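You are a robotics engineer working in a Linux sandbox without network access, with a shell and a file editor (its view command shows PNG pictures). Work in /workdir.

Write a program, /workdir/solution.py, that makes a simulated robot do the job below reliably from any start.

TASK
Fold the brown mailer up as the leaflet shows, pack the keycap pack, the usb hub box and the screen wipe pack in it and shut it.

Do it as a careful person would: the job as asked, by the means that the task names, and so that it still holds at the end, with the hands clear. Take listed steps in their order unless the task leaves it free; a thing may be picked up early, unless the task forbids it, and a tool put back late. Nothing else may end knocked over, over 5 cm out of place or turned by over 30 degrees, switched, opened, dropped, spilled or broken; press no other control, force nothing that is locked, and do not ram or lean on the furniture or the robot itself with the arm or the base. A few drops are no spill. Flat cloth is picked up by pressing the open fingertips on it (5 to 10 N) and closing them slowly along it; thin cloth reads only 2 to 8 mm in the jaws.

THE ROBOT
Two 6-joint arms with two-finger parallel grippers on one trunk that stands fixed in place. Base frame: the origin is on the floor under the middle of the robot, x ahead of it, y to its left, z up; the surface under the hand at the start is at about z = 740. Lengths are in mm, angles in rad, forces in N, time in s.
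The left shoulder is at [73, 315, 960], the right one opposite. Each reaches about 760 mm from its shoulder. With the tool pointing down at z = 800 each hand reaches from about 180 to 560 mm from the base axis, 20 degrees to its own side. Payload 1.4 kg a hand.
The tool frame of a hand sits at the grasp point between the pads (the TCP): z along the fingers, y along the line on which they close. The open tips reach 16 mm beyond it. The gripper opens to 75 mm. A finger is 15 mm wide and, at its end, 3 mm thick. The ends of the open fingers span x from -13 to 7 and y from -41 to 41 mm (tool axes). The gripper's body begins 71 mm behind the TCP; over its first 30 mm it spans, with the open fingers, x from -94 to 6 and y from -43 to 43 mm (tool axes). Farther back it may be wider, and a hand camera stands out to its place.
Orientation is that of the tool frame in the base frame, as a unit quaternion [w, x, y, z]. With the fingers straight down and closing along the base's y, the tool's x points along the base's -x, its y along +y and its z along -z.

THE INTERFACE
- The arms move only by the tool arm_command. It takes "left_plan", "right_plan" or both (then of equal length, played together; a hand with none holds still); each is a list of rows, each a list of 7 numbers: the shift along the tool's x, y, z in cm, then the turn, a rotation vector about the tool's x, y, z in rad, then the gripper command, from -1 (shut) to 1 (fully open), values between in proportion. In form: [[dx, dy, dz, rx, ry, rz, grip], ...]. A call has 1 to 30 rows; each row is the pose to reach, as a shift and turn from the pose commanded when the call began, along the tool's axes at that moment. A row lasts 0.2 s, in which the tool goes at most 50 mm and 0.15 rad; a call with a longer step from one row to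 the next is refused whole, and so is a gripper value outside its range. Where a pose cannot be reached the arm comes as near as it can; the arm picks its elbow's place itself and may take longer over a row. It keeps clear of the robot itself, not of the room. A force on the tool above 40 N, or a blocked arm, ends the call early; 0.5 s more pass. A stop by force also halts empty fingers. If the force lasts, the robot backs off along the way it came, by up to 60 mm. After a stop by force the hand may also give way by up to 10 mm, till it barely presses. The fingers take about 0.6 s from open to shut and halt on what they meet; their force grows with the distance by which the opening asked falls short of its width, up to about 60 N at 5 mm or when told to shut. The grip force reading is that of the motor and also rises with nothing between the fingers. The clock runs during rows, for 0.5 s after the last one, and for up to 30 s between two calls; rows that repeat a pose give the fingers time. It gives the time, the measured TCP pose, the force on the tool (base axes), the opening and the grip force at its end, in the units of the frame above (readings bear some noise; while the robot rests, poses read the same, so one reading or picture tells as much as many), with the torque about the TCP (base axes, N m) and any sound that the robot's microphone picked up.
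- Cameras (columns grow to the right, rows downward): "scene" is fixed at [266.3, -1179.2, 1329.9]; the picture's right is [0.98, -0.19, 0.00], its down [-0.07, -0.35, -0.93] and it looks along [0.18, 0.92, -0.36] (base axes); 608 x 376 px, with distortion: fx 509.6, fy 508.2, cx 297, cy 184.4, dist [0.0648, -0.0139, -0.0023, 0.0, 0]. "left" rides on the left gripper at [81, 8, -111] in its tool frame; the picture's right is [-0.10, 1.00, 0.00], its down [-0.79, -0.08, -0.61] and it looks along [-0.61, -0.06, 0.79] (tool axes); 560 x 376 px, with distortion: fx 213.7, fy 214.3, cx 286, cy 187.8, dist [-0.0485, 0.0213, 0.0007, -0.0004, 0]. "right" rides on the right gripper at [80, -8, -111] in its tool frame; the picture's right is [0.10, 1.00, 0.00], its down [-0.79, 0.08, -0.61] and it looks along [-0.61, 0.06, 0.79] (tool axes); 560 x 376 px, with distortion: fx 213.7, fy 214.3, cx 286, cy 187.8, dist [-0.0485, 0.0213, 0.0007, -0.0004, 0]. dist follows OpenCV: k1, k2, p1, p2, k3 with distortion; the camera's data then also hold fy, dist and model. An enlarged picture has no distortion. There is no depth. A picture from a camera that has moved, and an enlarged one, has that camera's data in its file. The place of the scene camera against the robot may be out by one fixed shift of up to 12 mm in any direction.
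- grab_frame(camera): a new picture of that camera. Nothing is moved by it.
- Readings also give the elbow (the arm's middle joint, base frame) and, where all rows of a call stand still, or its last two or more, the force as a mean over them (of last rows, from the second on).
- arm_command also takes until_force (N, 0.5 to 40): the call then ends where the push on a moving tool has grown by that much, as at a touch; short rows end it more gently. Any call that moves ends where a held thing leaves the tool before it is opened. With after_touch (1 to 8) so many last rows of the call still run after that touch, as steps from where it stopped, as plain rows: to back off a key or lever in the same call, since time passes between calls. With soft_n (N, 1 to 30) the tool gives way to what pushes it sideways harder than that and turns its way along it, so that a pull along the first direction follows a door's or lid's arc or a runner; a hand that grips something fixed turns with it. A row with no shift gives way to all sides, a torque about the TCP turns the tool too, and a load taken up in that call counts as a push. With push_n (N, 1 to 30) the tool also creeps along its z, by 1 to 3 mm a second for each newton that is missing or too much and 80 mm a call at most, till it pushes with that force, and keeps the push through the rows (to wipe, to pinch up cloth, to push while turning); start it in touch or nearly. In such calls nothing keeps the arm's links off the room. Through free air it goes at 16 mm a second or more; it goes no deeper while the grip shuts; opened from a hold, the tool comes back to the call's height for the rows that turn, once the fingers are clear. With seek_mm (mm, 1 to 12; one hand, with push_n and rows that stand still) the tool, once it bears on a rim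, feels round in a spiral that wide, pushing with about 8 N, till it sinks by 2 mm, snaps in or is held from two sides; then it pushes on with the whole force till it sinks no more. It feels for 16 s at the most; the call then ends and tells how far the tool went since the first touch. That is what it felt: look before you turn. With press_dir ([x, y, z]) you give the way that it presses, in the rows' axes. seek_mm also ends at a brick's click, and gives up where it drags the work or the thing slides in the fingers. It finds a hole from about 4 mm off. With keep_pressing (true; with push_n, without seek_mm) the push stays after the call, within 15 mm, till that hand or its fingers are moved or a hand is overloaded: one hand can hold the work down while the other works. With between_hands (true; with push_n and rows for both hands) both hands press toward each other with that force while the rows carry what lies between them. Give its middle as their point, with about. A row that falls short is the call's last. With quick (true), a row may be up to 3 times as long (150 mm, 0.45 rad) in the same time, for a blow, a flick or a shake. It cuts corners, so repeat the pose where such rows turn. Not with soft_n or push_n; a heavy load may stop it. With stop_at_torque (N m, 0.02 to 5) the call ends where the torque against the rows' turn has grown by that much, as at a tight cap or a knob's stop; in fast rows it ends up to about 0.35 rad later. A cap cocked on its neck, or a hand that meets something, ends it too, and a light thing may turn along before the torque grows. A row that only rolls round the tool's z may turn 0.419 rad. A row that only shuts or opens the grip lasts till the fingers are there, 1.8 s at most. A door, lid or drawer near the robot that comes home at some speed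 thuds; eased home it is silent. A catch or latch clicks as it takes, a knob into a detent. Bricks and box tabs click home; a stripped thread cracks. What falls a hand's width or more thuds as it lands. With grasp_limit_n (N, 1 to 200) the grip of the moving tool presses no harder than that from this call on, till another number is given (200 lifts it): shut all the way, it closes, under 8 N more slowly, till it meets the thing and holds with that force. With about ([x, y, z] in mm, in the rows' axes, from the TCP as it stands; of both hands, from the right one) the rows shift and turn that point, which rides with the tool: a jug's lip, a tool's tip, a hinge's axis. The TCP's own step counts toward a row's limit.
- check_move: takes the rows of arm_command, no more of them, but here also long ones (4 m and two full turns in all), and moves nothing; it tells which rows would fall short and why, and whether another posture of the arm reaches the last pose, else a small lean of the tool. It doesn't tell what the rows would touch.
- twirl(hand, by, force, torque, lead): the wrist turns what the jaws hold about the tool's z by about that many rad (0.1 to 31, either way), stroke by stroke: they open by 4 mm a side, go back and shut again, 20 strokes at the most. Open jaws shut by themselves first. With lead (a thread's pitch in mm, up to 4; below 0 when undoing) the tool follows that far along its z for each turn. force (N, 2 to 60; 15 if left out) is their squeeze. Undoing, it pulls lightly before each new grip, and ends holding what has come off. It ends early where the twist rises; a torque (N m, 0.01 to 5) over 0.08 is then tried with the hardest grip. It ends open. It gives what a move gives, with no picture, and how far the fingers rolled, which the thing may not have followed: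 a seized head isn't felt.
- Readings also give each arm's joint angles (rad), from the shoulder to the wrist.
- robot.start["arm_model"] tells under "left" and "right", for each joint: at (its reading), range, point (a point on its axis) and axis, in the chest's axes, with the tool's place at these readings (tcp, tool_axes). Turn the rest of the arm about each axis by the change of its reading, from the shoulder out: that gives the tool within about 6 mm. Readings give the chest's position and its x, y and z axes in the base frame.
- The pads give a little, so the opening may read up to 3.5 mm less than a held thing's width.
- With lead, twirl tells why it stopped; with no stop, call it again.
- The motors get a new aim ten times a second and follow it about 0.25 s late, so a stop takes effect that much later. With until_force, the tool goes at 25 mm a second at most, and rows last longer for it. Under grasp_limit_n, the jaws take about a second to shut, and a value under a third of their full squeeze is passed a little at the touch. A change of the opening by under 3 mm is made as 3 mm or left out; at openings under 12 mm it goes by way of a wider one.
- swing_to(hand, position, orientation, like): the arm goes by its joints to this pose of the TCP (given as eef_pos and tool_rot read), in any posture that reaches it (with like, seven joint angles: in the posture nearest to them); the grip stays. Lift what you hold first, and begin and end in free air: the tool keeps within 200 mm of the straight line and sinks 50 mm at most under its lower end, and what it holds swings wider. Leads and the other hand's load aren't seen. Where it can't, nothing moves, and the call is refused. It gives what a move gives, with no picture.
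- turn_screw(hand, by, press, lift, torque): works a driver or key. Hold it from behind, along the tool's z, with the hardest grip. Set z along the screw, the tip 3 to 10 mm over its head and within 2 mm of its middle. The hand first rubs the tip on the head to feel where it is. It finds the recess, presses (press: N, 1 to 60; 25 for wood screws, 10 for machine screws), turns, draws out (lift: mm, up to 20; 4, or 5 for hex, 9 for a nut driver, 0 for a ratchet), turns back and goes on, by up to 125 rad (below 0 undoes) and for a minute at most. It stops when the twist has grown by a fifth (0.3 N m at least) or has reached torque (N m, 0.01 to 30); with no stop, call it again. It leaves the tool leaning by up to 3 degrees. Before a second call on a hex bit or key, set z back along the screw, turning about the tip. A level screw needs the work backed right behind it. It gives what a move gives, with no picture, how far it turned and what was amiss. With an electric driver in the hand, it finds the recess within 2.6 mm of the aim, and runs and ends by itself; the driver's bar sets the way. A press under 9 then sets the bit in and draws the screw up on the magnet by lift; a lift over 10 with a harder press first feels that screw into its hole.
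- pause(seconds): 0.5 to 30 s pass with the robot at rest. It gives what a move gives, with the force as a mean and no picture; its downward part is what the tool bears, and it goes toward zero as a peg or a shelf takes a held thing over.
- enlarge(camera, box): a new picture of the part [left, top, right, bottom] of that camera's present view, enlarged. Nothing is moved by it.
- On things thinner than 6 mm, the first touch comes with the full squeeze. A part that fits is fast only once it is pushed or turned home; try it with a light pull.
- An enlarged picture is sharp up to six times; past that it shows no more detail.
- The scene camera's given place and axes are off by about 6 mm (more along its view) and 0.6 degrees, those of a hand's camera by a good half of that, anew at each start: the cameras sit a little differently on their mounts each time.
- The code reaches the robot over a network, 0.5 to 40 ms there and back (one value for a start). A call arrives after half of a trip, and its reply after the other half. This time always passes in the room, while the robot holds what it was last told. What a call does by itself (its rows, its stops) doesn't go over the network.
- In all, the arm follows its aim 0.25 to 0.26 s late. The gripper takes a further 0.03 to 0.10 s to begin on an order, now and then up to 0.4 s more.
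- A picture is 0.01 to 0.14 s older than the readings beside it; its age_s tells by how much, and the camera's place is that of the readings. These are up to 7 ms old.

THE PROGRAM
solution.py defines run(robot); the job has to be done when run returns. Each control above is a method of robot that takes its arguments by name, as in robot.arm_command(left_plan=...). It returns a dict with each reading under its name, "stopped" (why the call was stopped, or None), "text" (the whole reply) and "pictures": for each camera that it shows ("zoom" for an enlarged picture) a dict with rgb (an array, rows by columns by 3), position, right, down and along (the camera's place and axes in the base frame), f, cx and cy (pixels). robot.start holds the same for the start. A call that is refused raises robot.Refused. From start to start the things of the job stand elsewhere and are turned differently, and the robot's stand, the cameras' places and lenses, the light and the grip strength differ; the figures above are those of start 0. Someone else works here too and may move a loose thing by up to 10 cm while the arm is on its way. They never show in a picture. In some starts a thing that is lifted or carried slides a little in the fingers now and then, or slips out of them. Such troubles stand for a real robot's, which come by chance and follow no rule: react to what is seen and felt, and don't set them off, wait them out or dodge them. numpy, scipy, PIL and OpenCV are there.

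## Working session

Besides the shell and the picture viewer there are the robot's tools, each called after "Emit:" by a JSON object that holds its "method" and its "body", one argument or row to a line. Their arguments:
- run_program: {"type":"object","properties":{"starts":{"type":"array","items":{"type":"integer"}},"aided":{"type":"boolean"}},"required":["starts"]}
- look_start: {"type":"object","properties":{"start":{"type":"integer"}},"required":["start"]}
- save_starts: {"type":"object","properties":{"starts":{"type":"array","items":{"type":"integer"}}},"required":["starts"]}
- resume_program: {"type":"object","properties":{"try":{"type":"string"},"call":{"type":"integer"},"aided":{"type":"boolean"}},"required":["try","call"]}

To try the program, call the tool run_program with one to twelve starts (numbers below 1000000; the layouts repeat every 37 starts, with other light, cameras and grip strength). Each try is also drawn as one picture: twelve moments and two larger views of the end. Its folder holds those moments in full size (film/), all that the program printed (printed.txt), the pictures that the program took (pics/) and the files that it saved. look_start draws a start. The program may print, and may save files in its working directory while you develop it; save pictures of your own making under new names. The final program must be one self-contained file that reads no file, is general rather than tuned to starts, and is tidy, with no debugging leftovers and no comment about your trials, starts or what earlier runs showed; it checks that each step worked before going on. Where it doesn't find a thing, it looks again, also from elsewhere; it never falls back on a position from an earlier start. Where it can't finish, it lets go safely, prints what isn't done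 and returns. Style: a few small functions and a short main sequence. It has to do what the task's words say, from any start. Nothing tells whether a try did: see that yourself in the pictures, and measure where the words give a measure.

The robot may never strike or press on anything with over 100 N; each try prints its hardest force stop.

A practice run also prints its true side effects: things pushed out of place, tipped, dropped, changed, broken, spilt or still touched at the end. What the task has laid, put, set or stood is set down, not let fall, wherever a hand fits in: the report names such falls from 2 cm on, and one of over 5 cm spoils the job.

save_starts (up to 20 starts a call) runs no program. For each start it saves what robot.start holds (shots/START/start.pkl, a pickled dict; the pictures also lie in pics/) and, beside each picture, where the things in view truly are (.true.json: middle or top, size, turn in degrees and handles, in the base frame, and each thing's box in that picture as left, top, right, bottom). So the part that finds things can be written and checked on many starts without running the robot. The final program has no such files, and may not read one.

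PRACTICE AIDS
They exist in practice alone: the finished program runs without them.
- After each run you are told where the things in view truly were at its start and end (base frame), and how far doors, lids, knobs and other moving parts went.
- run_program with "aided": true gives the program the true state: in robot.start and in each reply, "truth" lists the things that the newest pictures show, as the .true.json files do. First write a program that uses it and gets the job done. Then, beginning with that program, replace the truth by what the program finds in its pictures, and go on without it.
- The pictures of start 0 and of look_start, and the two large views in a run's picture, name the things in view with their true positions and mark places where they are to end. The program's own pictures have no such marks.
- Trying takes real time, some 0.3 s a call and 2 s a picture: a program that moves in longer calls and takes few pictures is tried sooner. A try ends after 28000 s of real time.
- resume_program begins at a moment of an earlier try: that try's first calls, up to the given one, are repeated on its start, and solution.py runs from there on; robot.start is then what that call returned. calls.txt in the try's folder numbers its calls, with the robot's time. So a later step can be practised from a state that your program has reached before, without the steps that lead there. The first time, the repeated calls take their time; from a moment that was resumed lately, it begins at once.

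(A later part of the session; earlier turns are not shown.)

```bash
cd /workdir && cat src/core.py src/model.py
```

```text
"""Folds a roll-end mailer, packs three things in it and shuts it."""
import copy
import re
from contextlib import contextmanager, suppress

import cv2
import numpy as np
from scipy.ndimage import map_coordinates
from scipy.optimize import least_squares
from scipy.spatial.transform import Rotation

TABLE = 740.0
CARD = 3.0
LEFT, RIGHT = 1, -1


class Trouble(Exception):
    """A step could not be done."""


# ---------------------------------------------------------------- geometry

def sin(degrees):
    return np.sin(np.radians(degrees))


def cos(degrees):
    return np.cos(np.radians(degrees))


def rotation(vector):
    return cv2.Rodrigues(np.array(vector, float))[0]


def rotvec(matrix):
    return Rotation.from_matrix(matrix).as_rotvec()


def about_z(degrees):
    return rotation([0, 0, np.radians(degrees)])


def unit(v):
    return v / np.linalg.norm(v, axis=-1, keepdims=True)


# -------------------------------------------------------------------- arms

LINKS = np.array([[20, 0, 0], [0, 0, 264], [245, 0, 60], [74, 0, 0], [0, 0, 0], [166.3, 0, -44]])
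JOINT_AXES = (2, 1, 1, 1, 2, 0)
LOWER = np.array([-2.58, -1.535, -1.535, -1.535, -1.535, -2.059])
UPPER = np.array([2.58, 2.059, 1.483, 1.535, 1.535, 2.059])
FLANGE = np.array([[0, 0, 1.0], [0, 1, 0], [-1, 0, 0]])
STIFFNESS = np.array([80, 80, 80, 10, 10, 10.0])  # N m / rad
FRICTION = np.array([7.7, 11.5, 18, 21, 18, 15]) / 1000  # rad by which a joint trails its command
LOAD_FRICTION = np.array([0, 2, 0, 7, 0, 0]) / 1000  # and for each N m that it bears
SAG = np.array([0, 4, 1, 1, 0, 0]) / 1000
TIP = 16.0
CAMERA = np.array([90, 0, -122])  # the back of a hand's camera in the tool frame
TRUNK = 180.0  # how far ahead that must stay to clear the robot's own platform
# Mean and spread (mm, mrad) of the terms by which a hand differs from its readings, as in error_terms.
ERROR_PRIOR = np.array([
    (-2, 8), (0, 8), (-7, 4), (0, 35), (12, 30), (0, 35),  # joint zeros
    (-3, .2), (-1.6, .5), (-.5, .2), (-2.7, 1.4), (-2.2, 1.7), (-2.8, 2.7),  # backlash
    (-1.3, 1), (0, 1.3), (6.7, 1), (3.2, 1), (0, 1), (-.6, 1),  # joint scales
    (1.5, .3), (0, .3), (6.4, 1.5), (6.7, 1.8), (1.7, .1), (1.7, .1),  # bending and play under weight
    (0, 12), (-1, 10), (-2.7, 2), (0, 3), (-15.5, 7),  # seat of the shoulder
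    (-1.8, .3), (0, .3), (-1.4, .5), (0, 2.5), (-2, 1),  # seat of the hand
    (-2.5, .1), (-2.7, .1), (-.8, .1)])  # link lengths


def chain(side, q):
    """The tool's place and axes, and each joint's place and axis."""
    p, R, points, axes = np.array([60, 300.0 * side, 960]), np.eye(3), [], []
    for angle, axis, link in zip(q, JOINT_AXES, LINKS):
        points.append(p)
        axes.append(R[:, axis])
        R = R @ rotation(np.eye(3)[axis] * angle)
        p = p + R @ link
    return p, R @ FLANGE, np.array(points), np.array(axes)


def solve_joints(side, p, R):
    """Joint angles for a tool pose; the arm is left stretched where it cannot reach."""
    wrist = p - 166.3 * R[:, 2] - 44 * R[:, 0] - [60, 300 * side, 960]
    pan = np.arctan2(wrist[1], wrist[0])
    M = rotation([0, 0, -pan]) @ R @ FLANGE.T
    pitch = np.pi / 2 - np.arctan2(M[0, 0], -M[2, 0])
    r, z = np.hypot(*wrist[:2]) - 20 - 74 * np.cos(pitch), wrist[2] + 74 * np.sin(pitch)
    upper, fore = np.linalg.norm(LINKS[1:3], axis=1)
    span = np.clip(np.hypot(r, z), 20, upper + fore - .1)
    shoulder = np.arctan2(r, z) - np.arccos((upper ** 2 + span ** 2 - fore ** 2) / (2 * upper * span))
    elbow = np.arctan2(245, -60) - np.arccos((upper ** 2 + fore ** 2 - span ** 2) / (2 * upper * fore))
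    return np.array([pan, shoulder, elbow, pitch - shoulder - elbow,
                     np.arcsin(np.clip(M[1, 0], -1, 1)), np.arctan2(-M[1, 2], M[1, 1])])


def joint_room(q):
    """How far the posture is from a joint's limit or a stretched elbow."""
    return min((q - LOWER).min(), (UPPER - q).min(), q[2] + 1.1)


def statics(side, q):
    """The tool's Jacobian, and the torque of the arm's own weight at each joint."""
    p, R, P, axes = chain(side, q)
    centres = [*(P[1:4] + P[2:5]) / 2, P[4] + 20 * R[:, 2], P[4] + 75 * R[:, 2]]
    weight = np.zeros(6)
    for n, (centre, mass) in enumerate(zip(centres, (1.47, .98, .47, .4, .55)), 2):
        arm = centre - P[:n]
        weight[:n] += mass * 9.81e-3 * (arm[:, 0] * axes[:n, 1] - arm[:, 1] * axes[:n, 0])
    return np.vstack([np.cross(axes, p - P).T, axes.T]), weight


def error_terms(side, q, drive):
    """Shift and turn of the true hand for one unit of each term of ERROR_PRIOR."""
    p, R, P, _ = chain(side, q)
    J, weight = statics(side, q)
    J, one, none = J / 1000, np.eye(3), np.zeros((3, 3))
    return np.hstack([
        J, J * drive, J * q, (J * weight)[:, 1:5], (J * np.tanh(weight / .05))[:, 3:5],
        np.vstack([one, none]), np.vstack([np.cross(one, p - P[0]).T, one])[:, :2] / 1000,
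        np.vstack([R, none]), np.vstack([none, R])[:, :2] / 1000,
        np.vstack([unit(P[2:5] - P[1:4]).T, none])])


class Aim:
    """Where a hand is to be: the middle of its fingertips, its axes, its opening, its push, and how far up that acts."""

    def __init__(self, tip, axes, width=0.0, push=(0, 0, 0), up=0):
        self.tip, self.axes, self.width, self.push, self.up = np.array(tip, float), axes, width, np.array(push, float), up

    def but(self, shift=(0, 0, 0), width=None, push=(0, 0, 0), up=0):
        return Aim(self.tip + shift, self.axes, self.width if width is None else width, push, up)

    def toward(self, other, share):
        turn = rotation(rotvec(other.axes @ self.axes.T) * share)
        return Aim(self.tip + (other.tip - self.tip) * share, turn @ self.axes,
                   self.width + (other.width - self.width) * share, self.push + (other.push - self.push) * share,
                   max(self.up, other.up))

    def camera(self):
        return self.tip + self.axes @ (CAMERA - (0, 0, TIP))

    def rows_to(self, other, step):
        turn = np.linalg.norm(rotvec(other.axes @ self.axes.T))
        return int(np.ceil(max(1, np.linalg.norm(other.tip - self.tip) / step, turn / (.1 if step < 15 else .2))))


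class Arm:
    """One arm: what it was told, where it truly is, and how to command it past its friction."""

    def __init__(self, side, reading):
        self.side, self.name = side, "left" if side == LEFT else "right"
        self.terms, self.load = ERROR_PRIOR[:, 0].copy(), None
        self.certainty = np.diag(ERROR_PRIOR[:, 1] ** -2.0)
        self.read(reading)
        self.restart(self.q)

    def read(self, reading):
        w, x, y, z = reading[self.name + "_tool_rot"]
        axes = Rotation.from_quat([x, y, z, w]).as_matrix()
        self.q = solve_joints(self.side, np.array(reading[self.name + "_eef_pos"]), axes)
        self.width = reading[self.name + "_width"]

    def restart(self, command):
        self.command, self.sent, self.wanted, self.drive = command, command, self.q, np.zeros(6)
        self.aim, self.trim = Aim(self.tip(), self.pose()[1], self.width), np.zeros(3)

    def present_terms(self):
        drive = np.clip((self.command - self.q) / (FRICTION + [0, .018, 0, .004, 0, 0]), -1, 1)
        return error_terms(self.side, self.q, drive)

    def pose(self):
        p, R = chain(self.side, self.q)[:2]
        error = self.present_terms() @ self.terms
        return p + error[:3], rotation(error[3:]) @ R

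    def tip(self):
        p, R = self.pose()
        return p + TIP * R[:, 2]

    def learn(self, miss, covariance, centre):
        """Improves the error terms from a shift and turn about `centre` by which the hand was seen to be off."""
        terms = self.present_terms()
        terms[:3] += np.cross(terms[3:].T, centre - self.pose()[0]).T
        weighted = terms.T @ np.linalg.inv(covariance + np.diag([.6] * 3 + [.0025] * 3) ** 2)
        self.certainty = self.certainty + weighted @ terms
        self.terms = self.terms + np.linalg.solve(self.certainty, weighted @ miss)

    def joints(self, aim, drive=0):
        p = aim.tip - TIP * aim.axes[:, 2]
        q = solve_joints(self.side, p, aim.axes)
        for _ in range(2):
            error = error_terms(self.side, q, drive) @ self.terms
            q = solve_joints(self.side, p - error[:3], rotation(-error[3:]) @ aim.axes)
        return q

    def reaches(self, *aims):
        for q in map(self.joints, aims):
            p, R = chain(self.side, q)[:2]
            if joint_room(q) < .08 or p[0] + R[0] @ CAMERA - 20 * abs(R[0, 1]) < TRUNK:
                return False
        return True

    def advance(self, aim):
        """Takes the next aim of a path and gives the joint angles and the opening to command for it."""
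        q = self.joints(aim.but(self.trim))
        self.drive = np.clip(self.drive + (q - self.wanted) / .003, -1, 1)
        J, weight = statics(self.side, q)
        lead = FRICTION + LOAD_FRICTION * abs(weight) - self.terms[6:12] / 1000
        load = np.r_[aim.push, np.cross(aim.push, aim.up * aim.axes[:, 2])]
        command = q + self.drive * lead - SAG + J.T @ load / 1000 / STIFFNESS
        self.aim, self.wanted, self.command = aim, q, np.clip(command, LOWER + .01, UPPER - .01)
        return self.command, aim.width

    def rows(self, commands):
        """The rows for these joint angles and openings, from the pose that was sent last."""
        p0, R0 = chain(self.side, self.sent)[:2]
        rows = []
        for self.sent, width in commands:
            p, R = chain(self.side, self.sent)[:2]
            grip = min(width / 37.5 - 1, 1) if width > 6 else -1
            rows.append([float(v) for v in (*R0.T @ (p - p0) / 10, *rotvec(R0.T @ R), grip)])
        return rows


class Body:
    """Both arms."""

    def __init__(self, robot, arms):
        self.robot, self.arms = robot, arms

    def take(self, reply):
        for arm in self.arms:
            arm.read(reply)
        return reply

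    def wait(self, seconds):
        self.take(self.robot.pause(seconds=seconds))

    def go(self, ways, step=8, **options):
        """Leads each arm through its aims in straight lines, at `step` mm a row; gives the replies' text."""
        paths = {arm: [arm.aim] for arm in ways}
        for aims in zip(*ways.values()):
            count = max(path[-1].rows_to(aim, step) for path, aim in zip(paths.values(), aims))
            for (arm, path), aim in zip(paths.items(), aims):
                if joint_room(arm.joints(aim)) < -.05:
                    raise Trouble(f"the {arm.name} arm does not reach")
                path += [path[-1].toward(aim, k / count) for k in range(1, count + 1)]
        return self.play({arm: [arm.advance(aim) for aim in path[1:]] for arm, path in paths.items()}, options)

    def travel(self, ways):
        """A quick move through free air that eases off at its end."""
        eased = {}
        for arm, (*before, last) in ways.items():
            arm.trim = np.zeros(3)
            eased[arm] = before + [[arm.aim, *before][-1].toward(last, share) for share in (.8, .92, .98, 1)]
        self.go(eased, 30)

    def follow(self, ways, step=6, most=12):
        """Like go, but after each aim makes up for what the hands fell short by, up to `most` mm."""
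        for aims in zip(*ways.values()):
            self.go({arm: [aim] for arm, aim in zip(ways, aims)}, step)
            for arm in ways:
                arm.trim = np.clip(arm.trim + .7 * (arm.aim.tip - arm.tip()), np.negative(most), most)

    def play(self, commands, options):
        """Sends the commands. A stop for card that slid off a finger is no reason not to go on."""
        text, done, count = "", 0, max(map(len, commands.values()))
        while done < count:
            plans = {arm.name + "_plan": arm.rows(commands.get(arm, [(arm.command, arm.aim.width)] * count)[done:done + 30])
                     for arm in self.arms if arm in commands or arm.sent is not arm.command}
            reply = self.take(self.robot.arm_command(quick=True, **plans, **options))
            text += reply["text"]
            if not reply["stopped"] and "out of reach" not in reply["text"]:
                done += 30
                continue
            for arm in self.arms:
                if reply["stopped"] or arm.name + " hand out of reach" in reply["text"]:
                    arm.sent = arm.q
            slid = re.search(r"row (\d+).*left the tool", reply["stopped"] or "")
            if not slid or text.count("left the tool") > 8 or any(arm.load for arm in commands):
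                raise Trouble(reply["stopped"] or "a move fell short")
            done += int(slid[1]) - 1
        return text


# ------------------------------------------------------------- the mailer

def mirrored(half):
    return half + [(u, -v) for u, v in half[::-1]]


def die_cut():
    """The blank's panels (u toward the lid, v to the left): parent, a point of the hinge, its axis, outline."""
    panels = {
        "base": (None, (0, 0), (1, 0), mirrored([(-56.5, 93.3), (56.5, 93.3)])),
        "front": ("base", (-56.5, 0), (0, 1),
                  mirrored([(-56.5, 90), (-119, 90), (-119, 11.5), (-111.2, 7.7), (-108, .1)])),
        "back": ("base", (56.5, 0), (0, -1), mirrored([(56.5, 90), (119.6, 90)])),
        "lid": ("back", (119.6, 0), (0, -1), mirrored([(119.6, 82.3), (229.5, 82.3)])),
        "tuck": ("lid", (229.5, 0), (0, -1),
                 mirrored([(229.5, 77.7), (265.7, 76.6), (275, 73.6), (282.2, 66.6), (285.8, 56.5)]))}
    sided = {
        "front ear": ("front", [(-116.7, 90), (-115.3, 117), (-101.2, 141.8), (-63, 141.8), (-59.5, 138), (-59.5, 90)]),
        "back ear": ("back", [(59.5, 90), (59.5, 138), (63, 141.8), (101.2, 141.8), (115.3, 117), (116.7, 90)]),
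        "outer": ("base", [(-57.5, 93.3), (-57.5, 156.3), (57.5, 156.3), (57.5, 93.3)]),
        "top": ("outer", [(-53.8, 156.3), (-53.5, 163.2), (53.5, 163.2), (53.8, 156.3)]),
        "inner": ("top", [(-53.5, 163.2), (-50.5, 223.3), (-41, 223.4), (-39, 225.5), (-21, 225.5), (-19, 223.4),
                          (19, 223.4), (21, 225.5), (39, 225.5), (41, 223.4), (50.5, 223.3), (53.5, 163.2)]),
        "wing": ("lid", [(123, 82.3), (127.9, 99.8), (136.2, 111.3), (152.2, 125.1), (168.9, 135.3),
                         (203.2, 135.3), (222.9, 82.3)])}
    for side in (LEFT, RIGHT):
        for name, (parent, outline) in sided.items():
            panels[name, side] = (parent if parent in panels else (parent, side), (0, side * outline[0][1]),
                                  (side, 0), [(u, side * v) for u, v in outline])
    return panels


PANELS = die_cut()


class Thing:
    """Something that stands on the table, with its own frame."""

    def __init__(self, x=0.0, y=0.0, turn=0.0):
        self.put(x, y, turn)

    def put(self, x, y, turn):
        self.place, self.centre, self.axes = np.array([x, y, turn], float), np.array([x, y, TABLE]), about_z(turn)

    def moved(self, place, **changes):
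        thing = copy.copy(self)
        thing.put(*place)
        vars(thing).update(changes)
        return thing

    def world(self, point):
        return self.centre + np.asarray(point) @ self.axes.T

    def local(self, point):
        return (point - self.centre) @ self.axes


class Pack(Thing):
    SIDES = np.array([np.roll([(end, -1, -1), (end, -1, 1), (end, 1, 1), (end, 1, -1)], k, 1)
                      for k in range(3) for end in (-1, 1)]) / 2

    def __init__(self, name, colour, *size):
        super().__init__()
        self.name, self.colour, self.size = name, colour, np.array(size, float)

    def faces(self):
        return self.world((self.SIDES + [0, 0, .5]) * self.size)


class Mailer(Thing):
    """The mailer, with the angle of each of its creases."""
    name, colour = "mailer", "brown"

    def __init__(self, *place):
        super().__init__(*place)
        self.folds = dict.fromkeys(PANELS, 0.0)

    def frames(self):
        """Turn and shift that take each panel's middle plane from the flat blank to the room."""
        frames = {None: (self.axes, self.centre + [0, 0, CARD / 2])}
        for name, (parent, point, axis, _) in PANELS.items():
            R, t = frames[parent]
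            hinge, fold = np.array([*point, 0]), rotation(np.radians(self.folds[name]) * np.array([*axis, 0]))
            frames[name] = (R @ fold, t + R @ (hinge - fold @ hinge))
        return [np.array([frames[name][k] for name in PANELS]) for k in (0, 1)]

    def faces(self):
        return [np.array(panel[3]) @ R[:, :2].T + t + R[:, 2] * off
                for panel, R, t in zip(PANELS.values(), *self.frames()) for off in (-CARD / 2, CARD / 2)]


def folded(panel, point, *angles):
    """Where a point of a panel comes to lie when the panel, its parent and so on are folded by these angles."""
    for angle in angles:
        panel, hinge, axis, _ = PANELS[panel]
        point = (*hinge, CARD / 2) + rotation(np.radians(angle) * np.array([*axis, 0])) @ np.subtract(point, (*hinge, CARD / 2))
    return point
```

```bash
cd /workdir && cat src/job.py
```

```text
# ------------------------------------------------------- hands and eyes

LOOKOUT = (-30, 150, 200), (75, 35, 0)
FRONT_LOOKOUT = (-75, 70, 190), (20, 35, 0)
LOW_LOOKOUT = (-20, 180, 130), (85, 50, 0)
BENCH = Thing(360, 0, 0)  # where both hands reach best


def attitude(side, yaw, pitch, roll, tilt=0):
    """Tool axes: camera turned outward by yaw; wrist leant to the camera by pitch, sideways by roll, to the robot by tilt."""
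    lean = rotation(np.radians([-side * roll, 0, 0])) @ rotation(np.radians([0, -pitch, 0]))
    return rotation(np.radians([0, -tilt, 0])) @ about_z(-side * yaw) @ lean @ np.diag([-1.0, 1, -1])


class Hand(Arm):
    """An arm with its camera, led in the frame of the mailer."""

    def __init__(self, job, side, reading):
        super().__init__(side, reading)
        self.job, self.mounts = job, []

    @property
    def other(self):
        return self.job.hand(-self.side)

    def at(self, point, angles, width=0, push=(0, 0, 0), finger=0, frame=None):
        """An aim with v counted toward the hand's own side; `finger` puts one fingertip at the point."""
        frame, own = frame or self.job.mailer, np.array([1, self.side, 1])
        axes = frame.axes @ attitude(self.side, *angles)
        return Aim(frame.world(own * point) - finger * self.side * width / 2 * axes[:, 1], axes, width,
                   frame.axes @ (own * push))

    def above(self, aim, height):
        """An aim that high over the given one, drawn in as far as is needed to reach it."""
        easy = self.at((20, 300, 180), (0, 15, 0), aim.width, frame=BENCH)
        return next(filter(self.reaches, (aim.but((0, 0, height)).toward(easy, k / 10) for k in range(10))), easy)

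    def go(self, *aims, step=8, **options):
        return self.job.go({self: aims}, step, **options)

    def travel(self, *aims):
        self.job.travel({self: aims})

    def follow(self, *aims, **options):
        self.job.follow({self: aims}, **options)

    def look(self, *creases, place=LOOKOUT):
        self.job.look(*creases, hands=[self], place=place)

    def view(self):
        self.job.wait(1)
        picture = self.job.robot.grab_frame(camera=self.name)["pictures"][self.name]
        if self.width > 70 and len(self.mounts) < 3:
            self.mounts.append(fit_mount(picture, *chain(self.side, self.q)[:2], self.width))
        view, mount, (p, R) = View(picture), np.median(self.mounts, 0), self.pose()
        view.eye, view.axes = p + R @ mount[:3], R @ rotation(mount[3:])
        return view

    def calibrate(self):
        """Learns how the hand differs from its readings, from how the flat blank appears to it."""
        view, blank, scale = self.view(), self.job.mailer, np.repeat([1, .01], 3)
        centre = blank.world((50, 0, 0))
        faces = [face - centre for face in blank.faces()]
        fit = Fit([view], "brown", lambda x: [centre - x[:3] + face @ rotation(x[3:] * scale[3:]) for face in faces],
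                  np.zeros(6), np.repeat([40, 10], 3))
        fit.refine((4, 4, 3, 3, 2, 2, 1, 1, 1))
        if fit.agreement() > .85:
            self.learn(fit.x * scale, fit.covariance * np.outer(scale, scale), centre)

    @contextmanager
    def holding(self, point, angles, push, opening=0, width=0):
        """Holds the mailer down while the other hand, which first looks where it then stands, works on it."""
        hold = self.at(point, angles, width, push)
        self.travel(hold.but((0, 0, 50), opening))
        self.follow(hold.but((0, 0, 25), opening), hold.but((0, 0, 8), opening), step=10, most=5)
        self.go(hold.but(width=opening), *[hold.but()] * 3, *[hold.but(push=(0, 0, push[2] * k)) for k in (.4, 1)], hold)
        self.other.look()
        if np.linalg.norm(self.at(point, angles).tip - hold.tip) > 15:
            raise Trouble("the mailer moved")
        yield
        self.go(hold.but(), *[hold.but(width=opening)] * 2, hold.but((0, 0, 50), opening), step=10)


class Job(Body):
    """The hands, and the things as they were last seen."""

    def __init__(self, robot):
        super().__init__(robot, [Hand(self, side, robot.start) for side in (LEFT, RIGHT)])
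        self.mailer = Mailer()
        self.packs = [Pack("screen wipe pack", "blue", 75, 50, 16), Pack("keycap pack", "yellow", 70, 45, 18),
                      Pack("usb hub box", "green", 90, 40, 18)]

    def hand(self, side):
        return self.arms[int(side < 0)]

    def search(self, *things):
        """Finds the things anywhere on the table, looking from one place after another."""
        for place in (((-90, 280, 220), (10, 15, 0)), ((-60, 160, 220), (50, 15, 0)), ((-80, 430, 220), (-10, 5, 0)),
                      ((30, 300, 200), (0, 25, 0))):
            self.travel({hand: [hand.at(*place, 75, frame=BENCH)] for hand in self.arms})
            views = [hand.view() for hand in self.arms]
            things = [thing for thing in things if not locate(thing, views)]
            if things:
                views = [View(self.robot.grab_frame(camera="scene")["pictures"]["scene"])]
                things = [thing for thing in things if not locate(thing, views)]
            if not things:
                return
        raise Trouble(f"the {things[0].name} is not to be seen")

    def look(self, *creases, hands=(), place=LOOKOUT):
        """Sees anew where the mailer stands, how its walls and lid lean, and how far these creases are folded."""
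        hands, mailer, folds = hands or self.arms, self.mailer, self.mailer.folds
        frame = Thing(*np.clip(mailer.place, (290, -40, -8), (420, 130, 12)))
        self.travel({hand: [hand.at(*place, frame=frame)] for hand in hands})
        views = [hand.view() for hand in hands]
        spreads = {name: .5 if folds["inner", LEFT] > 80 else 5 for name in ("front", "back") if folds[name] > 5}
        spreads.update({name: 4 for name, before in (("lid", "back"), ("tuck", "tuck")) if folds[before] > 30})
        spreads.update(dict.fromkeys(creases, 20))
        for reach, levels in ((5, (3, 2)), (80, (5, 5, 4, 4, 4, 3, 3, 2))):
            fit = Fit(views, "brown", lambda x: mailer.moved(x[:3], folds={**folds, **dict(zip(spreads, x[3:]))}).faces(),
                      [*mailer.place, *map(folds.get, spreads)], [reach, reach, reach / 2, *spreads.values()])
            for some in (levels, (2, 1, 1)):
                for name in creases:
                    fit.scan(3 + list(spreads).index(name), range(-28, 120, 7))
                fit.refine(some)
            if fit.agreement() > .75:
                mailer.put(*fit.x[:3])
                return folds.update(zip(spreads, fit.x[3:]))
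        raise Trouble("the mailer does not look as expected")


# ------------------------------------------------------------ making room

def survey(job):
    """Finds the things, and lets each hand learn on the flat blank where it truly is."""
    job.search(job.mailer)
    for place in (((-20, 190, 200), (45, 15, 0)), ((20, 230, 130), (90, 25, 0)), ((-70, 130, 130), (0, 20, 15)),
                  ((30, 150, 110), (110, 10, -10)), LOOKOUT):
        job.travel({hand: [hand.at(*place, 75, frame=BENCH)] for hand in job.arms})
        for hand in job.arms:
            hand.calibrate()
    job.look()
    job.search(*job.packs)
    xs = np.vstack(job.mailer.faces())[:, 0]
    _, y, turn = job.mailer.place
    job.table_edge, job.table_middle = xs.min(), y
    job.site = np.array([max(BENCH.place[0], xs.min() + 62), 0, 0])
    job.first_site = np.clip((xs.max() - 290, y, turn), (280, 0, 0), (job.site[0], 130, 20))


def slide(job, thing, goal, presses):
    """Slides a thing to a place under the fingertips; `presses` gives each hand's point on it and its axes."""
    def aim(point, axes, share, lift=0, force=0, drag=0.0):
        way = thing.moved(goal).world(point) - thing.world(point)
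        return Aim(thing.moved(thing.place + (goal - thing.place) * share).world(point) + (0, 0, lift), axes, 0,
                   force * (drag * way / (np.linalg.norm(way) + 3) - (0, 0, 1)))

    def ways(*stages):
        return {hand: [aim(*press, *stage) for stage in stages] for hand, press in presses.items()}
    end = 1.15  # the fingertips slip a little
    job.travel(ways((0, 50)))
    job.follow(ways((0, 20), (0, 8)), step=12, most=5)
    job.go(ways((0,), (0, 0, 4), *[(0, 0, 7)] * 2, *[(share, 0, 7, .5) for share in (*np.linspace(0, 1, 6), end, end)]), 6)
    job.go(ways((end, 0, 7), (end,), (end, 40)))
    thing.put(*goal)


def press_on_blank(hand, goal):
    """A point on the hand's side of the blank, and tool axes, that the hand reaches all the way to the goal."""
    mailer = hand.job.mailer
    for u, v, yaw, tilt in ((-20, 125, 80, 0), (-20, 125, 50, 10), (-40, 90, 50, 10), (30, 110, 85, 0), (40, 90, 90, -10),
                            (90, 110, 85, 0)):
        point, axes = (u, v * hand.side, 6), attitude(hand.side, yaw, 26, 0, tilt)
        if hand.reaches(*[Aim(mailer.moved(place).world(point) + (dx, 0, 30), axes)
                          for place in (mailer.place, goal) for dx in (-20, 20)]):
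            return point, axes
    raise Trouble("the mailer is out of reach")


def place_mailer(job, goal):
    job.look()
    for slack in np.outer((1, 1, 1, 1.5, 2, 2), (12, 12, 3)):
        if (abs(goal - job.mailer.place) < slack).all():
            return
        slide(job, job.mailer, goal, {hand: press_on_blank(hand, goal) for hand in job.arms})
        job.look()
    raise Trouble("the mailer does not slide")


# ---------------------------------------------------------------- the packs

PACKING_PITCHES = (33, 38, 27, 44)  # with which a hand gets in under the open lid


def grasps(hand, pack, pitches=PACKING_PITCHES):
    """The pitches and turns at which the hand can take the pack, with its camera clear of the box; the best first."""
    found = []
    for pitch in pitches:
        for turn in pack.place[2] + np.array([0, 180]):
            aim = hand.at((0, 0, 7), (0, pitch, 0), frame=Thing(*pack.place[:2], turn))
            if hand.reaches(aim, aim.but((0, 0, 70))) and (abs(aim.camera()[1]) > 135 or pitches != PACKING_PITCHES):
                found.append((pitch, turn))
    return found


def inspect(hand, pack, aim):
    """Looks at the pack from an aim above it; tells whether it lies where it was thought to."""
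    before = pack.place
    if np.linalg.norm(aim.camera() - hand.aim.camera()) > 90:
        hand.travel(hand.above(aim, 70))
    hand.travel(aim)
    if not locate(pack, [hand.view()]):
        hand.job.search(pack)
    pack.put(*pack.place[:2], before[2] + (pack.place[2] - before[2] + 90) % 180 - 90)
    return np.linalg.norm(pack.place - before) < 15


def draw_near(hand, pack):
    """Slides a pack that is too far off to be taken toward the hand's shoulder."""
    way = (pack.centre - chain(hand.side, hand.q)[2][0]) * (1, 1, 0)
    for pitch in range(25, 60, 5):
        aim = Aim(pack.world((0, 0, 70)), rotation([0, 0, np.arctan2(way[1], way[0])]) @ attitude(hand.side, 0, pitch, 0))
        if hand.reaches(aim, aim.but(15 * unit(way) - (0, 0, 55))):
            break
    if inspect(hand, pack, aim):
        slide(hand.job, pack, pack.place - 90 * unit(way), {hand: ((0, 0, pack.size[2] + 3), aim.axes)})


def take(job, pack, pitches, height=7):
    """Grips the pack across its width with the fingertips at this height; gives the hand and its pitch."""
    for _ in range(8):
        hand = job.hand(pack.place[1])
        if not grasps(hand, pack, pitches):
            draw_near(hand, pack)
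            continue
        pitch, turn = grasps(hand, pack, pitches)[0]
        pack.put(*pack.place[:2], turn)
        if all(inspect(hand, pack, hand.at((0, 0, z), (0, pitch, 0), 75, frame=pack)) for z in (70, 32)):
            aim = hand.at((0, 0, height), (0, pitch, 0), 75, frame=pack)
            hand.follow(aim.but((0, 0, 15)), aim.but((0, 0, 5)), aim, most=6)
            hand.go(*[aim.but(width=0)] * 7, grasp_limit_n=15)
            job.wait(1.5)
            if abs(hand.width - pack.size[1] + 1) > 4:
                break
            hand.load = pack
            return hand, pitch
    raise Trouble(f"the {pack.name} was not gripped")


def release(hand, play):
    pack, hand.load = hand.load, None
    if hand.width < pack.size[1] - 6:
        raise Trouble(f"the {pack.name} slipped")
    hand.go(*[hand.aim.but(width=pack.size[1] + play)] * 3, grasp_limit_n=200)


def is_clear(job, pack, margin):
    """Whether the pack lies clear of all that the mailer and the fingers sweep while it is slid and folded."""
    places = [*np.linspace(job.mailer.place, job.first_site, 5), *np.linspace(job.first_site, job.site, 5)]
    swept = [face for place in places for face in Mailer(*place).faces()]
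    swept += [Thing(*job.first_site).world((275, 120, 0)), *Thing(*job.site).world([(0, 275, 0), (0, -275, 0)])]
    return np.linalg.norm(np.vstack(swept) - pack.centre, axis=1).min() > pack.size[0] / 2 + margin


def free_spots(job, hand, pack):
    """Places on the table, the nearest first, where the pack would be out of the way and easy to take."""
    spots = [pack.moved((x, y, np.degrees(np.arctan2(y - 300 * hand.side, x - 60)) - hand.side * slant))
             for x in np.arange(max(280, job.table_edge + 55), 560, 20) for y in hand.side * np.arange(260, 560, 20)
             for slant in (10, 60) if abs(y - job.table_middle) < 500]
    for spot in sorted(spots, key=lambda spot: np.linalg.norm(spot.centre - pack.centre)):
        gap = min(np.linalg.norm(spot.centre - other.centre) for other in job.packs if other is not pack)
        if gap > 130 and is_clear(job, spot, 45) and len(grasps(hand, spot)) > 2:
            yield spot


def make_room(job, pack):
    """Sets the pack down elsewhere if it is in the way or lies badly for packing."""
    if is_clear(job, pack, 35) and len(grasps(job.hand(pack.place[1]), pack)) > 1:
        return
    hand, pitch = take(job, pack, (25, 33, 15, 42, 5, -5, -15, -25))
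    lifted = hand.aim.but((0, 0, 30))
    for spot in free_spots(job, hand, pack):
        aim = hand.at((0, 0, 8), (0, pitch, 0), frame=spot)
        if hand.reaches(*[lifted.toward(aim, share) for share in np.linspace(.2, 1, 5)]):
            hand.go(lifted, aim.but((0, 0, 30)), step=14)
            hand.follow(aim.but((0, 0, 8)), aim)
            pack.put(*spot.place)
            break
    release(hand, 20)
    hand.travel(hand.above(hand.aim, 120))
```

```bash
cd /workdir && cat src/steps.py
```

```text
# ------------------------------------------------------------------ folding

SPRING_BACK = .58  # the share of its deepest fold that a crease keeps, about
DWELL = 12  # seconds for which a fold is held so that it sets
SIDE_LOOKOUT = (-20, 235, 95), (70, 35, 0)
# v, z, roll, opening and push of the inner finger as it takes a side wall over and down
ROLL_PATH = ((120, 92, 30, 75, -1, 0), (80, 100, 20, 75, -1, -.5), (55, 90, 18, 75, -1, -1.5), (42, 68, 15, 75, 0, -2),
             (46, 45, 8, 54, 1, -1.5), (50, 25, 3, 48, 1, 0), (58, 13, 0, 40, 0, 0), (70, 13, 0, 27, 0, 0), (80, 14, 0, 16, 0, 0))
# angles of the lid and of its tuck flap, and the push on the flap and along it, as the lid comes down
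SHUT_PATH = ((5, 90, 3.3, 0, 40), (16, 93, 3.3, .5), (27, 96, 3.3, .8), (38, 102, 3.3, 1.4), (49, 108, 3.3, 1.9),
             (57, 109, 3.3, 1.9), (63, 109, 3, 1.9), (69, 106, 2.5, 1.9))


def overfold(hand, crease, fold, least, first, most, place=LOOKOUT):
    """Folds a crease farther and farther past its place till it springs back to no less than `least`."""
    folds, top = hand.job.mailer.folds, first
    for _ in range(4):
        if folds[crease] >= least:
            return
        fold(top)
        folds[crease] = SPRING_BACK * top
        hand.look(crease, place=place)
        if folds[crease] < .4 * top:
            break
        top = min(most, top * (least + 3) / folds[crease])
    if folds[crease] < least - 4:
        raise Trouble(f"the {crease} crease stays at {folds[crease]:.0f} degrees")


def at_back(hand, angle, bend=1.0, inward=1.0, out=0):
    """The open fingers astride the lid's wing, the far one behind it, as the back wall stands at this angle."""
    def by_angle(*values):
        return np.interp(angle, (10, 40, 80, 100, 125, 155), values)
    lean, along = by_angle(-2, 8, 20, 15, 5, 5), angle + 4 * bend
    slope, overlap = max(lean, angle + 7 * bend - 90), min(16, 70 * sin(min(hand.job.mailer.folds["back"], 90)) - 4)
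    edge = folded(("wing", LEFT), (216.3 + out, 100 + .37 * out, 0), 4 * bend, 7 * bend, angle)
    edge += overlap * np.array([sin(slope), 0, -cos(slope)])
    point = edge + (folded("lid", (152, 79, -2), 7, angle) - edge) * by_angle(0, 0, 0, 0, 1, 1)
    inward, onward = by_angle(5, 3, 1.5, 1.5, 1, 0) * inward, by_angle(1.5, 1.5, 1.2, 1.2, 1.8, 4.5) * bend
    du, dz = arc_push(along, inward, onward)
    return hand.at(point, (by_angle(62, 65, 85, 95, 107, 107), by_angle(36, 36, 42, 48, 56, 56), -lean), 70,
                   (du, -inward * by_angle(.37, .2, 0, 0, 0, 0), dz), 1)


def arc_push(angle, inward, onward):
    """Level and upward part of a push toward the hinge of a panel at this angle and around it."""
    return -inward * cos(angle) - onward * sin(angle), onward * cos(angle) - inward * sin(angle)


def pry(hand, at_edge, inward, onward, top):
    """Lifts a flat panel by a finger pad pressed on its edge, and holds it up so that it then stays off the table."""
    hand.travel(at_edge(0, 0, 0, 10).but((0, 0, 25)))
    hand.go(at_edge(0, 0, 0, 8), at_edge(0, 0, -3, 8), step=5)
    hand.trim[2] = (hand.tip() - hand.aim.tip)[2]
    hand.go(at_edge(0, 0, -.5, 8), at_edge(0, 2, -1, 0), *[at_edge(0, 4, -1, 0)] * 2, step=5)
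    way = unit(hand.aim.push * (1, 1, 0))
    hand.trim += way * np.clip((hand.tip() - hand.aim.tip) @ way, 0, 8)
    hand.go(*[at_edge(0, *push, 0) for push in ((1.5, -4), (1.5, -4), (inward, -4), (inward, -2), (inward, 0))])
    hand.go(*[at_edge(angle, inward, onward * min(1, angle / 12), 0) for angle in np.linspace(2, top, 8)], step=4)
    hand.job.wait(8)
    hand.go(at_edge(.75 * top, inward, onward, 0), at_edge(.55 * top, inward / 2, 0, 0), at_edge(.5 * top, 0, 0, 0),
            at_edge(.5 * top, 0, 0, 18), step=5)


def lift_back(hand):
    def at_edge(angle, inward, onward, out, pitch=None):
        bend = min(.65 * angle, 10)
        edge = folded(("wing", LEFT), (216.3 + out, 100 + .37 * out, 0), .6 * bend, bend, angle) + (0, 0, 3)
        du, dz = arc_push(angle + bend / 2, inward, onward)
        return hand.at(edge, (66, pitch or least_pitch, 5, min(angle + bend, 32)), 66, (du, -.37 * inward, dz), 1)
    least_pitch = next((pitch for pitch in (26, 30, 34) if hand.reaches(at_edge(0, 0, 0, 10, pitch).but((0, 0, 25)))), 38)
    pry(hand, at_edge, 5, 1.2, 42)
    hand.job.mailer.folds["back"] = 18
    hand.look("back")


def fold_back(hand, top):
    rest = hand.job.mailer.folds["back"]
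    hand.travel(at_back(hand, rest + 15, 0, 0, 25))
    hand.go(at_back(hand, rest, 0, 0, 14), step=14)
    hand.go(at_back(hand, rest, 0, 0), *[at_back(hand, rest, 0)] * 2,
            *[at_back(hand, angle) for angle in np.linspace(rest + 10, top, 10)], step=9)
    hand.job.wait(DWELL)
    hand.go(*[at_back(hand, angle) for angle in np.linspace(top, .72 * top, 6)], at_back(hand, .6 * top, .3, 0),
            at_back(hand, .5 * top, 0, 0, 5), at_back(hand, .5 * top, 0, 0, 40), step=10)


def raise_back(job):
    """Raises the back wall half way, so that the lid is clear of the table."""
    hand, folds = job.hand(LEFT), job.mailer.folds
    place_mailer(job, job.first_site)
    with hand.other.holding((-5, 35, 6), (90, 28, -12), (2, 0, -20)):
        if folds["back"] < 5:
            lift_back(hand)
        if folds["back"] < 5:
            raise Trouble("the lid did not come off the table")
        overfold(hand, "back", lambda top: fold_back(hand, top), 33, 72, 74)


def stand_back(job):
    hand = job.hand(LEFT)
    with hand.other.holding((0, 178, 6), (90, 35, 0), (0, 0, -20), 70, 70):
        overfold(hand, "back", lambda top: fold_back(hand, top), 84, 140, 154)


def at_front(hand, angle, inward, onward, out, overlap):
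    """The open fingers astride the front wall's edge, the near one `overlap` behind it."""
    lean = np.interp(angle, (100, 140), (-10, -18))
    slope, (du, dz) = max(lean, angle - 90), arc_push(angle, inward, onward)
    point = folded("front", (-119 - out, 42, 0), angle) - overlap * np.array([sin(slope), 0, cos(slope)])
    return hand.at(point, (90, np.interp(angle, (20, 90), (25, 38)), lean), 36, (-du, 0, dz), -1)


def lift_front(hand):
    def at_edge(angle, inward, onward, out):
        du, dz = arc_push(angle, inward, onward)
        return hand.at(folded("front", (-119 - out, 46, 0), angle) + (0, 0, 3), (90, 26, min(angle, 28) - 5), 62, (-du, 0, dz), -1)
    pry(hand, at_edge, 8.5, 3, 36)
    hand.job.mailer.folds["front"] = 16
    hand.look("front")


def fold_front(hand, top):
    def at_wall(angle, inward=1, onward=1.0, out=0):
        return at_front(hand, angle, inward * np.interp(angle, (20, 60, 100), (7, 2, 0)),
                        onward * np.interp(angle, (20, 125, 150), (4, 3.5, 7)), out, min(12, 62 * sin(rest) - 3))
    rest = hand.job.mailer.folds["front"]
    hand.travel(at_front(hand, rest, 0, 0, 16, 0).but((0, 0, 15)))
    hand.go(at_wall(rest, 0, 0, 10), at_wall(rest, 0, 0), at_wall(rest, 1, 0), at_wall(rest, 1, .25), step=5)
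    hand.go(*[at_wall(angle) for angle in np.linspace(rest + 10, top, 12)], step=4)
    hand.job.wait(DWELL)
    hand.go(*[at_wall(angle, 0, .25) for angle in np.linspace(top, .6 * top, 6)],
            at_wall(.48 * top, 0, 0, 2), at_wall(.5 * top, 0, 0, 35), step=6)


def stand_front(job):
    hand, folds = job.hand(RIGHT), job.mailer.folds
    place_mailer(job, job.site)
    with hand.other.holding((22, 25, 6), (75, 30, 22), (-5, 0, -22)):
        if folds["front"] < 9:
            lift_front(hand)
        if folds["front"] < 9:
            raise Trouble("the front wall did not come off the table")
        overfold(hand, "front", lambda top: fold_front(hand, top), 85, 140, 154)


def holding_front(hand):
    return hand.holding((-56.5, 55, 45), (90, 35, 0), (0, 0, -18), 30)


def fold_ear(hand, end, name):
    """Sweeps an ear inward with the shut fingers; `end` is 1 at the back and -1 at the front."""
    def at_ear(angle, push=0.0, reach=42, z=38):
        point = (end * (57.5 - reach * sin(angle) + 5 * cos(angle)), 90 + reach * cos(angle) + 5 * sin(angle), z)
        return hand.at(point, (11, 50, 41) if end > 0 else (90, 50, 0), 0, (-end * push * cos(angle), -push * sin(angle), 0))
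    hand.travel(at_ear(50, 0, 75, 100), *[at_ear(angle, 0, 75, 50) for angle in (50, 10, -35)])
    hand.go(at_ear(-35), *[at_ear(angle, 1.5) for angle in np.linspace(-15, 143, 10)])
    hand.job.wait(DWELL)
    hand.go(*[at_ear(angle, .5) for angle in (125, 105, 85)], at_ear(60), at_ear(50, 0, 75, 50), at_ear(50, 0, 75, 100), step=10)
    hand.job.mailer.folds[name, hand.side] = 85


def fold_ears(job, side):
    hand, folds = job.hand(side), job.mailer.folds
    with holding_front(hand.other):
        for end, name in ((1, "back ear"), (-1, "front ear")):
            if folds[name, side] < 45:
                fold_ear(hand, end, name)
        hand.look(("back ear", side), ("front ear", side))
        if min(folds["back ear", side], folds["front ear", side]) < 45:
            raise Trouble("an ear still sticks out")


def nudge_back(hand):
    """Pushes the back wall upright again by the lid's wing."""
    hand.travel(*[hand.at(point, (90, 55, 0)) for point in ((20, 170, 130), (112, 170, 125))])
    hand.go(*[hand.at(point, (90, 55, 0)) for point in ((112, 120, 125), (48, 120, 130), (80, 120, 130), (80, 170, 130),
                                                        (20, 170, 150))], step=12)
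    hand.look("back")


def lift_side(hand):
    def at_edge(angle, inward, onward, out):
        reach = 63.4 + out
        return hand.at((-5, 160 + reach * cos(angle), 4.5 + reach * sin(angle)), (0, 28, 8 + angle / 3), 50,
                       (0, *arc_push(angle, inward, onward * np.interp(angle, (20, 50), (.55, 1)))), 1)
    pry(hand, at_edge, 4, 1.8, 60)
    hand.job.mailer.folds["top", hand.side] = 22
    hand.look(("top", hand.side), place=SIDE_LOOKOUT)


def side_edge(hand, angle):
    """The free edge of the hand's side wall when its outer wall stands at this angle."""
    folds = hand.job.mailer.folds
    return folded(("inner", LEFT), (-5, 224.5, 0), folds["inner", hand.side], folds["top", hand.side], angle)


def roll_side(hand):
    """Gets the shut fingers under the side wall's edge and rolls it up, over the ears and down into the box."""
    def under_edge(angle, inward=1, onward=1, out=0):
        slope = max(63, angle + folds["top", hand.side])
        point = side_edge(hand, angle) + (0, 3 + out, 0) - overlap * np.array([0, cos(slope), sin(slope)])
        return hand.at(point, (0, 35, 38), 0, (0, *arc_push(angle, inward, onward)))
    folds = hand.job.mailer.folds
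    rest = folds["outer", hand.side]
    overlap = min(18, side_edge(hand, rest)[2] - 5)
    hand.travel(under_edge(rest + 10, 0, 0, 25).but((0, 0, 20)))
    hand.go(under_edge(rest, 0, 0, 15), under_edge(rest, 0, 0), under_edge(rest, 1, 0), step=5)
    hand.go(*[under_edge(angle) for angle in (15, 30, 45) if angle > rest],
            *[hand.at((np.interp(z, (25, 88), (12, 5)), v, z), (0, 40, roll), width, (0, *push), -1)
              for v, z, roll, width, *push in ROLL_PATH], step=5)


def latch_side(hand):
    """Squeezes the double wall and presses its top with the palm; tells whether the tabs clicked."""
    def astride(z, width, force=0):
        return hand.at((16, 89.8 - max(0, width - 10) / 4, z), (0, 44, 0), width).but(push=(0, 0, -force), up=63)
    hand.go(astride(22, 16), step=4)
    clicked = any("click" in hand.go(*[astride(22, width)] * 4, *[astride(15, width, min(force, 18)) for force in range(0, 22, 3)],
                                     astride(16, width, 8), astride(22, width), *[astride(22, 16)] * 2, step=3)
                  for width in (11, 10.2, 9.5))
    hand.go(astride(21, 30), astride(40, 30), astride(90, 30).but(hand.job.mailer.axes @ (-50, 0, 0)))
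    return clicked


def fold_side(job, side):
    hand, folds = job.hand(side), job.mailer.folds
    with holding_front(hand.other):
        if folds["back"] < 84:
            nudge_back(hand)
        if side_edge(hand, folds["outer", side])[2] < 12:
            lift_side(hand)
        if side_edge(hand, folds["outer", side])[2] < 12:
            raise Trouble("the side wall did not come off the table")
        roll_side(hand)
        folds.update({(name, side): 90 for name in ("outer", "top", "inner", "front ear", "back ear")}, front=90, back=89)
        if not latch_side(hand):
            raise Trouble("the tabs did not click")


def fold_tuck(job):
    """Pinches the tuck flap from the side and rolls it over, which also leans the lid back."""
    def at_flap(angle, lid, width=0, v=58):
        return hand.at(folded("tuck", (247.5, v, 1.5), angle, lid, 89), (90, 65, 0, angle + lid - 1), width)

    def fold(top):
        rest, lid, end = folds["tuck"], folds["lid"], .57 * top
        hand.travel(at_flap(rest, lid, 40, 150).but((-50, 0, 20)), at_flap(rest, lid, 40, 110))
        hand.follow(at_flap(rest, lid, 40, 90), at_flap(rest, lid, 40), step=10)
        hand.go(*[at_flap(rest, lid)] * 3,
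                *[at_flap(angle, min(0, (angle - 30) / (top - 30) * (74 - top))) for angle in np.linspace(rest, top, 12)])
        job.wait(5)
        hand.go(*[at_flap(*each) for each in np.linspace((top, 74 - top), (end, -18), 5)],
                *[at_flap(end, -18, 30)] * 2, at_flap(end, -18, 30, 130))
    hand, folds = job.hand(LEFT), job.mailer.folds
    with holding_front(hand.other):
        overfold(hand, "tuck", fold, 57, 115, 130)


def fold_wing(job, side):
    """Sweeps a wing of the lid inward and squeezes it against the lid."""
    def at_wing(angle, push=0.0, reach=43):
        point = folded(("wing", LEFT), (161.6, 82.3 + reach, -2.5), angle, folds["lid"] + 2 * push * cos(angle), 90)
        return hand.at(point, (88, 60, 0, folds["lid"] - 2), 50, (-push * cos(angle), -push * sin(angle), 0), -1)

    def squeeze(gap):
        return hand.at(folded("lid", (161.6, 48, 0), folds["lid"], 90), (88, 60, 0, folds["lid"] - 2), gap, finger=1)

    def fold(top):
        rest = folds["wing", side]
        hand.travel(at_wing(60, 0, 110), at_wing(rest - 20, 0, 80))
        hand.follow(at_wing(rest - 25), *[at_wing(angle, min(3, (angle - rest) / 5)) for angle in np.linspace(rest + 5, 125, 7)],
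                    most=15)
        hand.trim[:] = 0
        hand.go(squeeze(35), squeeze(25), *[squeeze(12)] * 2, step=6)
        job.wait(.5 + (top - 150) / 2)
        hand.go(squeeze(25), squeeze(35), at_wing(125, 1), at_wing(105, .5), at_wing(80), at_wing(60, 0, 60), at_wing(50, 0, 110))
    hand, folds = job.hand(side), job.mailer.folds
    with holding_front(hand.other):
        overfold(hand, ("wing", side), fold, 86, 150, 180, FRONT_LOOKOUT)


# ------------------------------------------------------ packing and shutting

def put_in(job, pack, v):
    """Lays the pack in the box, `v` to the left of its middle."""
    def at_place(z, back=0):
        aim = hand.at((4, v * hand.side, z), (0, min(pitch, 36), -13 * np.sign(v) * hand.side))
        return aim.but(-back * aim.axes[:, 2])
    height, end = (7, 15) if v else (11, 22)
    job.look()
    hand, pitch = take(job, pack, PACKING_PITCHES, height)
    hand.go(hand.aim.but((0, 0, 40)), step=10)
    hand.trim[:] = 0
    hand.go(hand.at((-50, 190, 100), (0, min(pitch, 36), 0)), at_place(end + 25, 85), at_place(end + 25, 45), step=16)
    hand.follow(at_place(end + 12, 20), at_place(end + 8), at_place(end + 3), at_place(end), most=6)
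    release(hand, 6)
    hand.go(*[at_place(*each).but(width=hand.aim.width) for each in ((end, 30), (end + 10, 110))])


def shut(job):
    """Pulls the lid down by its tuck flap, which is kept bent so that it goes in behind the front wall."""
    def at_flap(lid, tuck, inward=0.0, along=0.0, reach=38, off=0):
        tilt = max(0, lid - 25)
        point = folded("tuck", (229.5 + reach, 15, -off), tuck, lid, 91) + (0, 0, 3.5 * cos(tilt))
        push = (-inward * cos(lid + tuck) - along * cos(lid), 0, -inward * sin(lid + tuck) - along * sin(lid))
        return hand.at(point, (90, 30, 0, tilt), 46, push, -1)

    def on_lid(lid, tilt, force):
        return hand.at(folded("lid", (195.6, 15, 0), lid, 91) + (0, 0, 3.5), (90, 30, 0, tilt), 50, (0, 0, -force), 1)
    hand, folds = job.hand(LEFT), job.mailer.folds
    job.look()
    with hand.other.holding((-10, 91.5, 70), (0, 20, 33), (0, 0, -14)):
        lid, tuck = folds["lid"], folds["tuck"]
        hand.travel(hand.at((0, 170, 225), (90, 30, 0), 46), at_flap(lid, tuck, off=25))
        hand.follow(at_flap(lid, tuck, reach=42, off=5), at_flap(lid, tuck, 1, 0, 42), at_flap(lid + 8, tuck + 15, 3, -.8, 41),
                    *[at_flap(*each) for each in SHUT_PATH], most=10)
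        hand.trim[:] = 0
        hand.go(on_lid(70, 35, 2), on_lid(78, 15, 3), on_lid(87, -3, 3), step=4)
        press = hand.at((-30, 15, 69), (90, 30, 0), 20)
        hand.go(hand.aim.but((0, 0, 25)), press.but((0, 0, 30)), press, press.but(push=(0, 0, -5)), step=6)
        job.wait(DWELL)
        hand.go(press, press.but((0, 0, 40)), step=4)
    folds.update(lid=90, tuck=90)
    job.look("lid", place=LOW_LOOKOUT)
    if folds["lid"] < 85:
        raise Trouble("the lid stands open")


# ------------------------------------------------------------------ the job

def let_go(job):
    """Opens the fingers a little, draws both hands up and out, and gives them a known command again."""
    for hand in job.arms:
        hand.load = None
        hand.restart(hand.sent)
    for hand in sorted(job.arms, key=lambda hand: np.linalg.norm(hand.sent - hand.q)):
        aim = hand.aim.but(width=min(75, hand.width + 20))
        back = aim.but((0, 0, 15) - 60 * aim.axes[:, 2])
        if aim.tip[2] < TABLE + 190:
            with suppress(Trouble):
                hand.go(aim, aim, back, hand.above(back, max(0, TABLE + 170 - back.tip[2])), grasp_limit_n=200)
        p, R = chain(hand.side, hand.sent)[:2]
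        with suppress(job.robot.Refused):
            job.take(job.robot.swing_to(hand=hand.name, position=p.tolist(),
                                        orientation=np.roll(Rotation.from_matrix(R).as_quat(), 1).tolist()))
        hand.restart(hand.sent)


def attempt(job, step, *arguments):
    """Does a step; where it goes wrong, lets go, looks and begins it again."""
    for tries_left in (3, 2, 1, 0):
        try:
            if tries_left < 3 and step is not survey:
                job.look()
            return step(job, *arguments)
        except (Trouble, job.robot.Refused):
            let_go(job)
            if not tries_left:
                raise


def steps(job):
    wipes, keycaps, hub = job.packs
    return [("find the things", survey),
            *[("set the packs aside", make_room, pack) for pack in job.packs],
            ("raise the lid", raise_back),
            ("stand the front wall up", stand_front),
            ("stand the back wall up", stand_back),
            *[("fold the ears in", fold_ears, side) for side in (LEFT, RIGHT)],
            *[("roll the side walls in", fold_side, side) for side in (RIGHT, LEFT)],
            ("fold the tuck flap", fold_tuck),
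            *[("fold the lid's wings", fold_wing, side) for side in (LEFT, RIGHT)],
            *[(f"pack the {pack.name}", put_in, pack, v) for pack, v in ((wipes, -47), (keycaps, 49.5), (hub, 0))],
            ("shut the lid", shut)]
```

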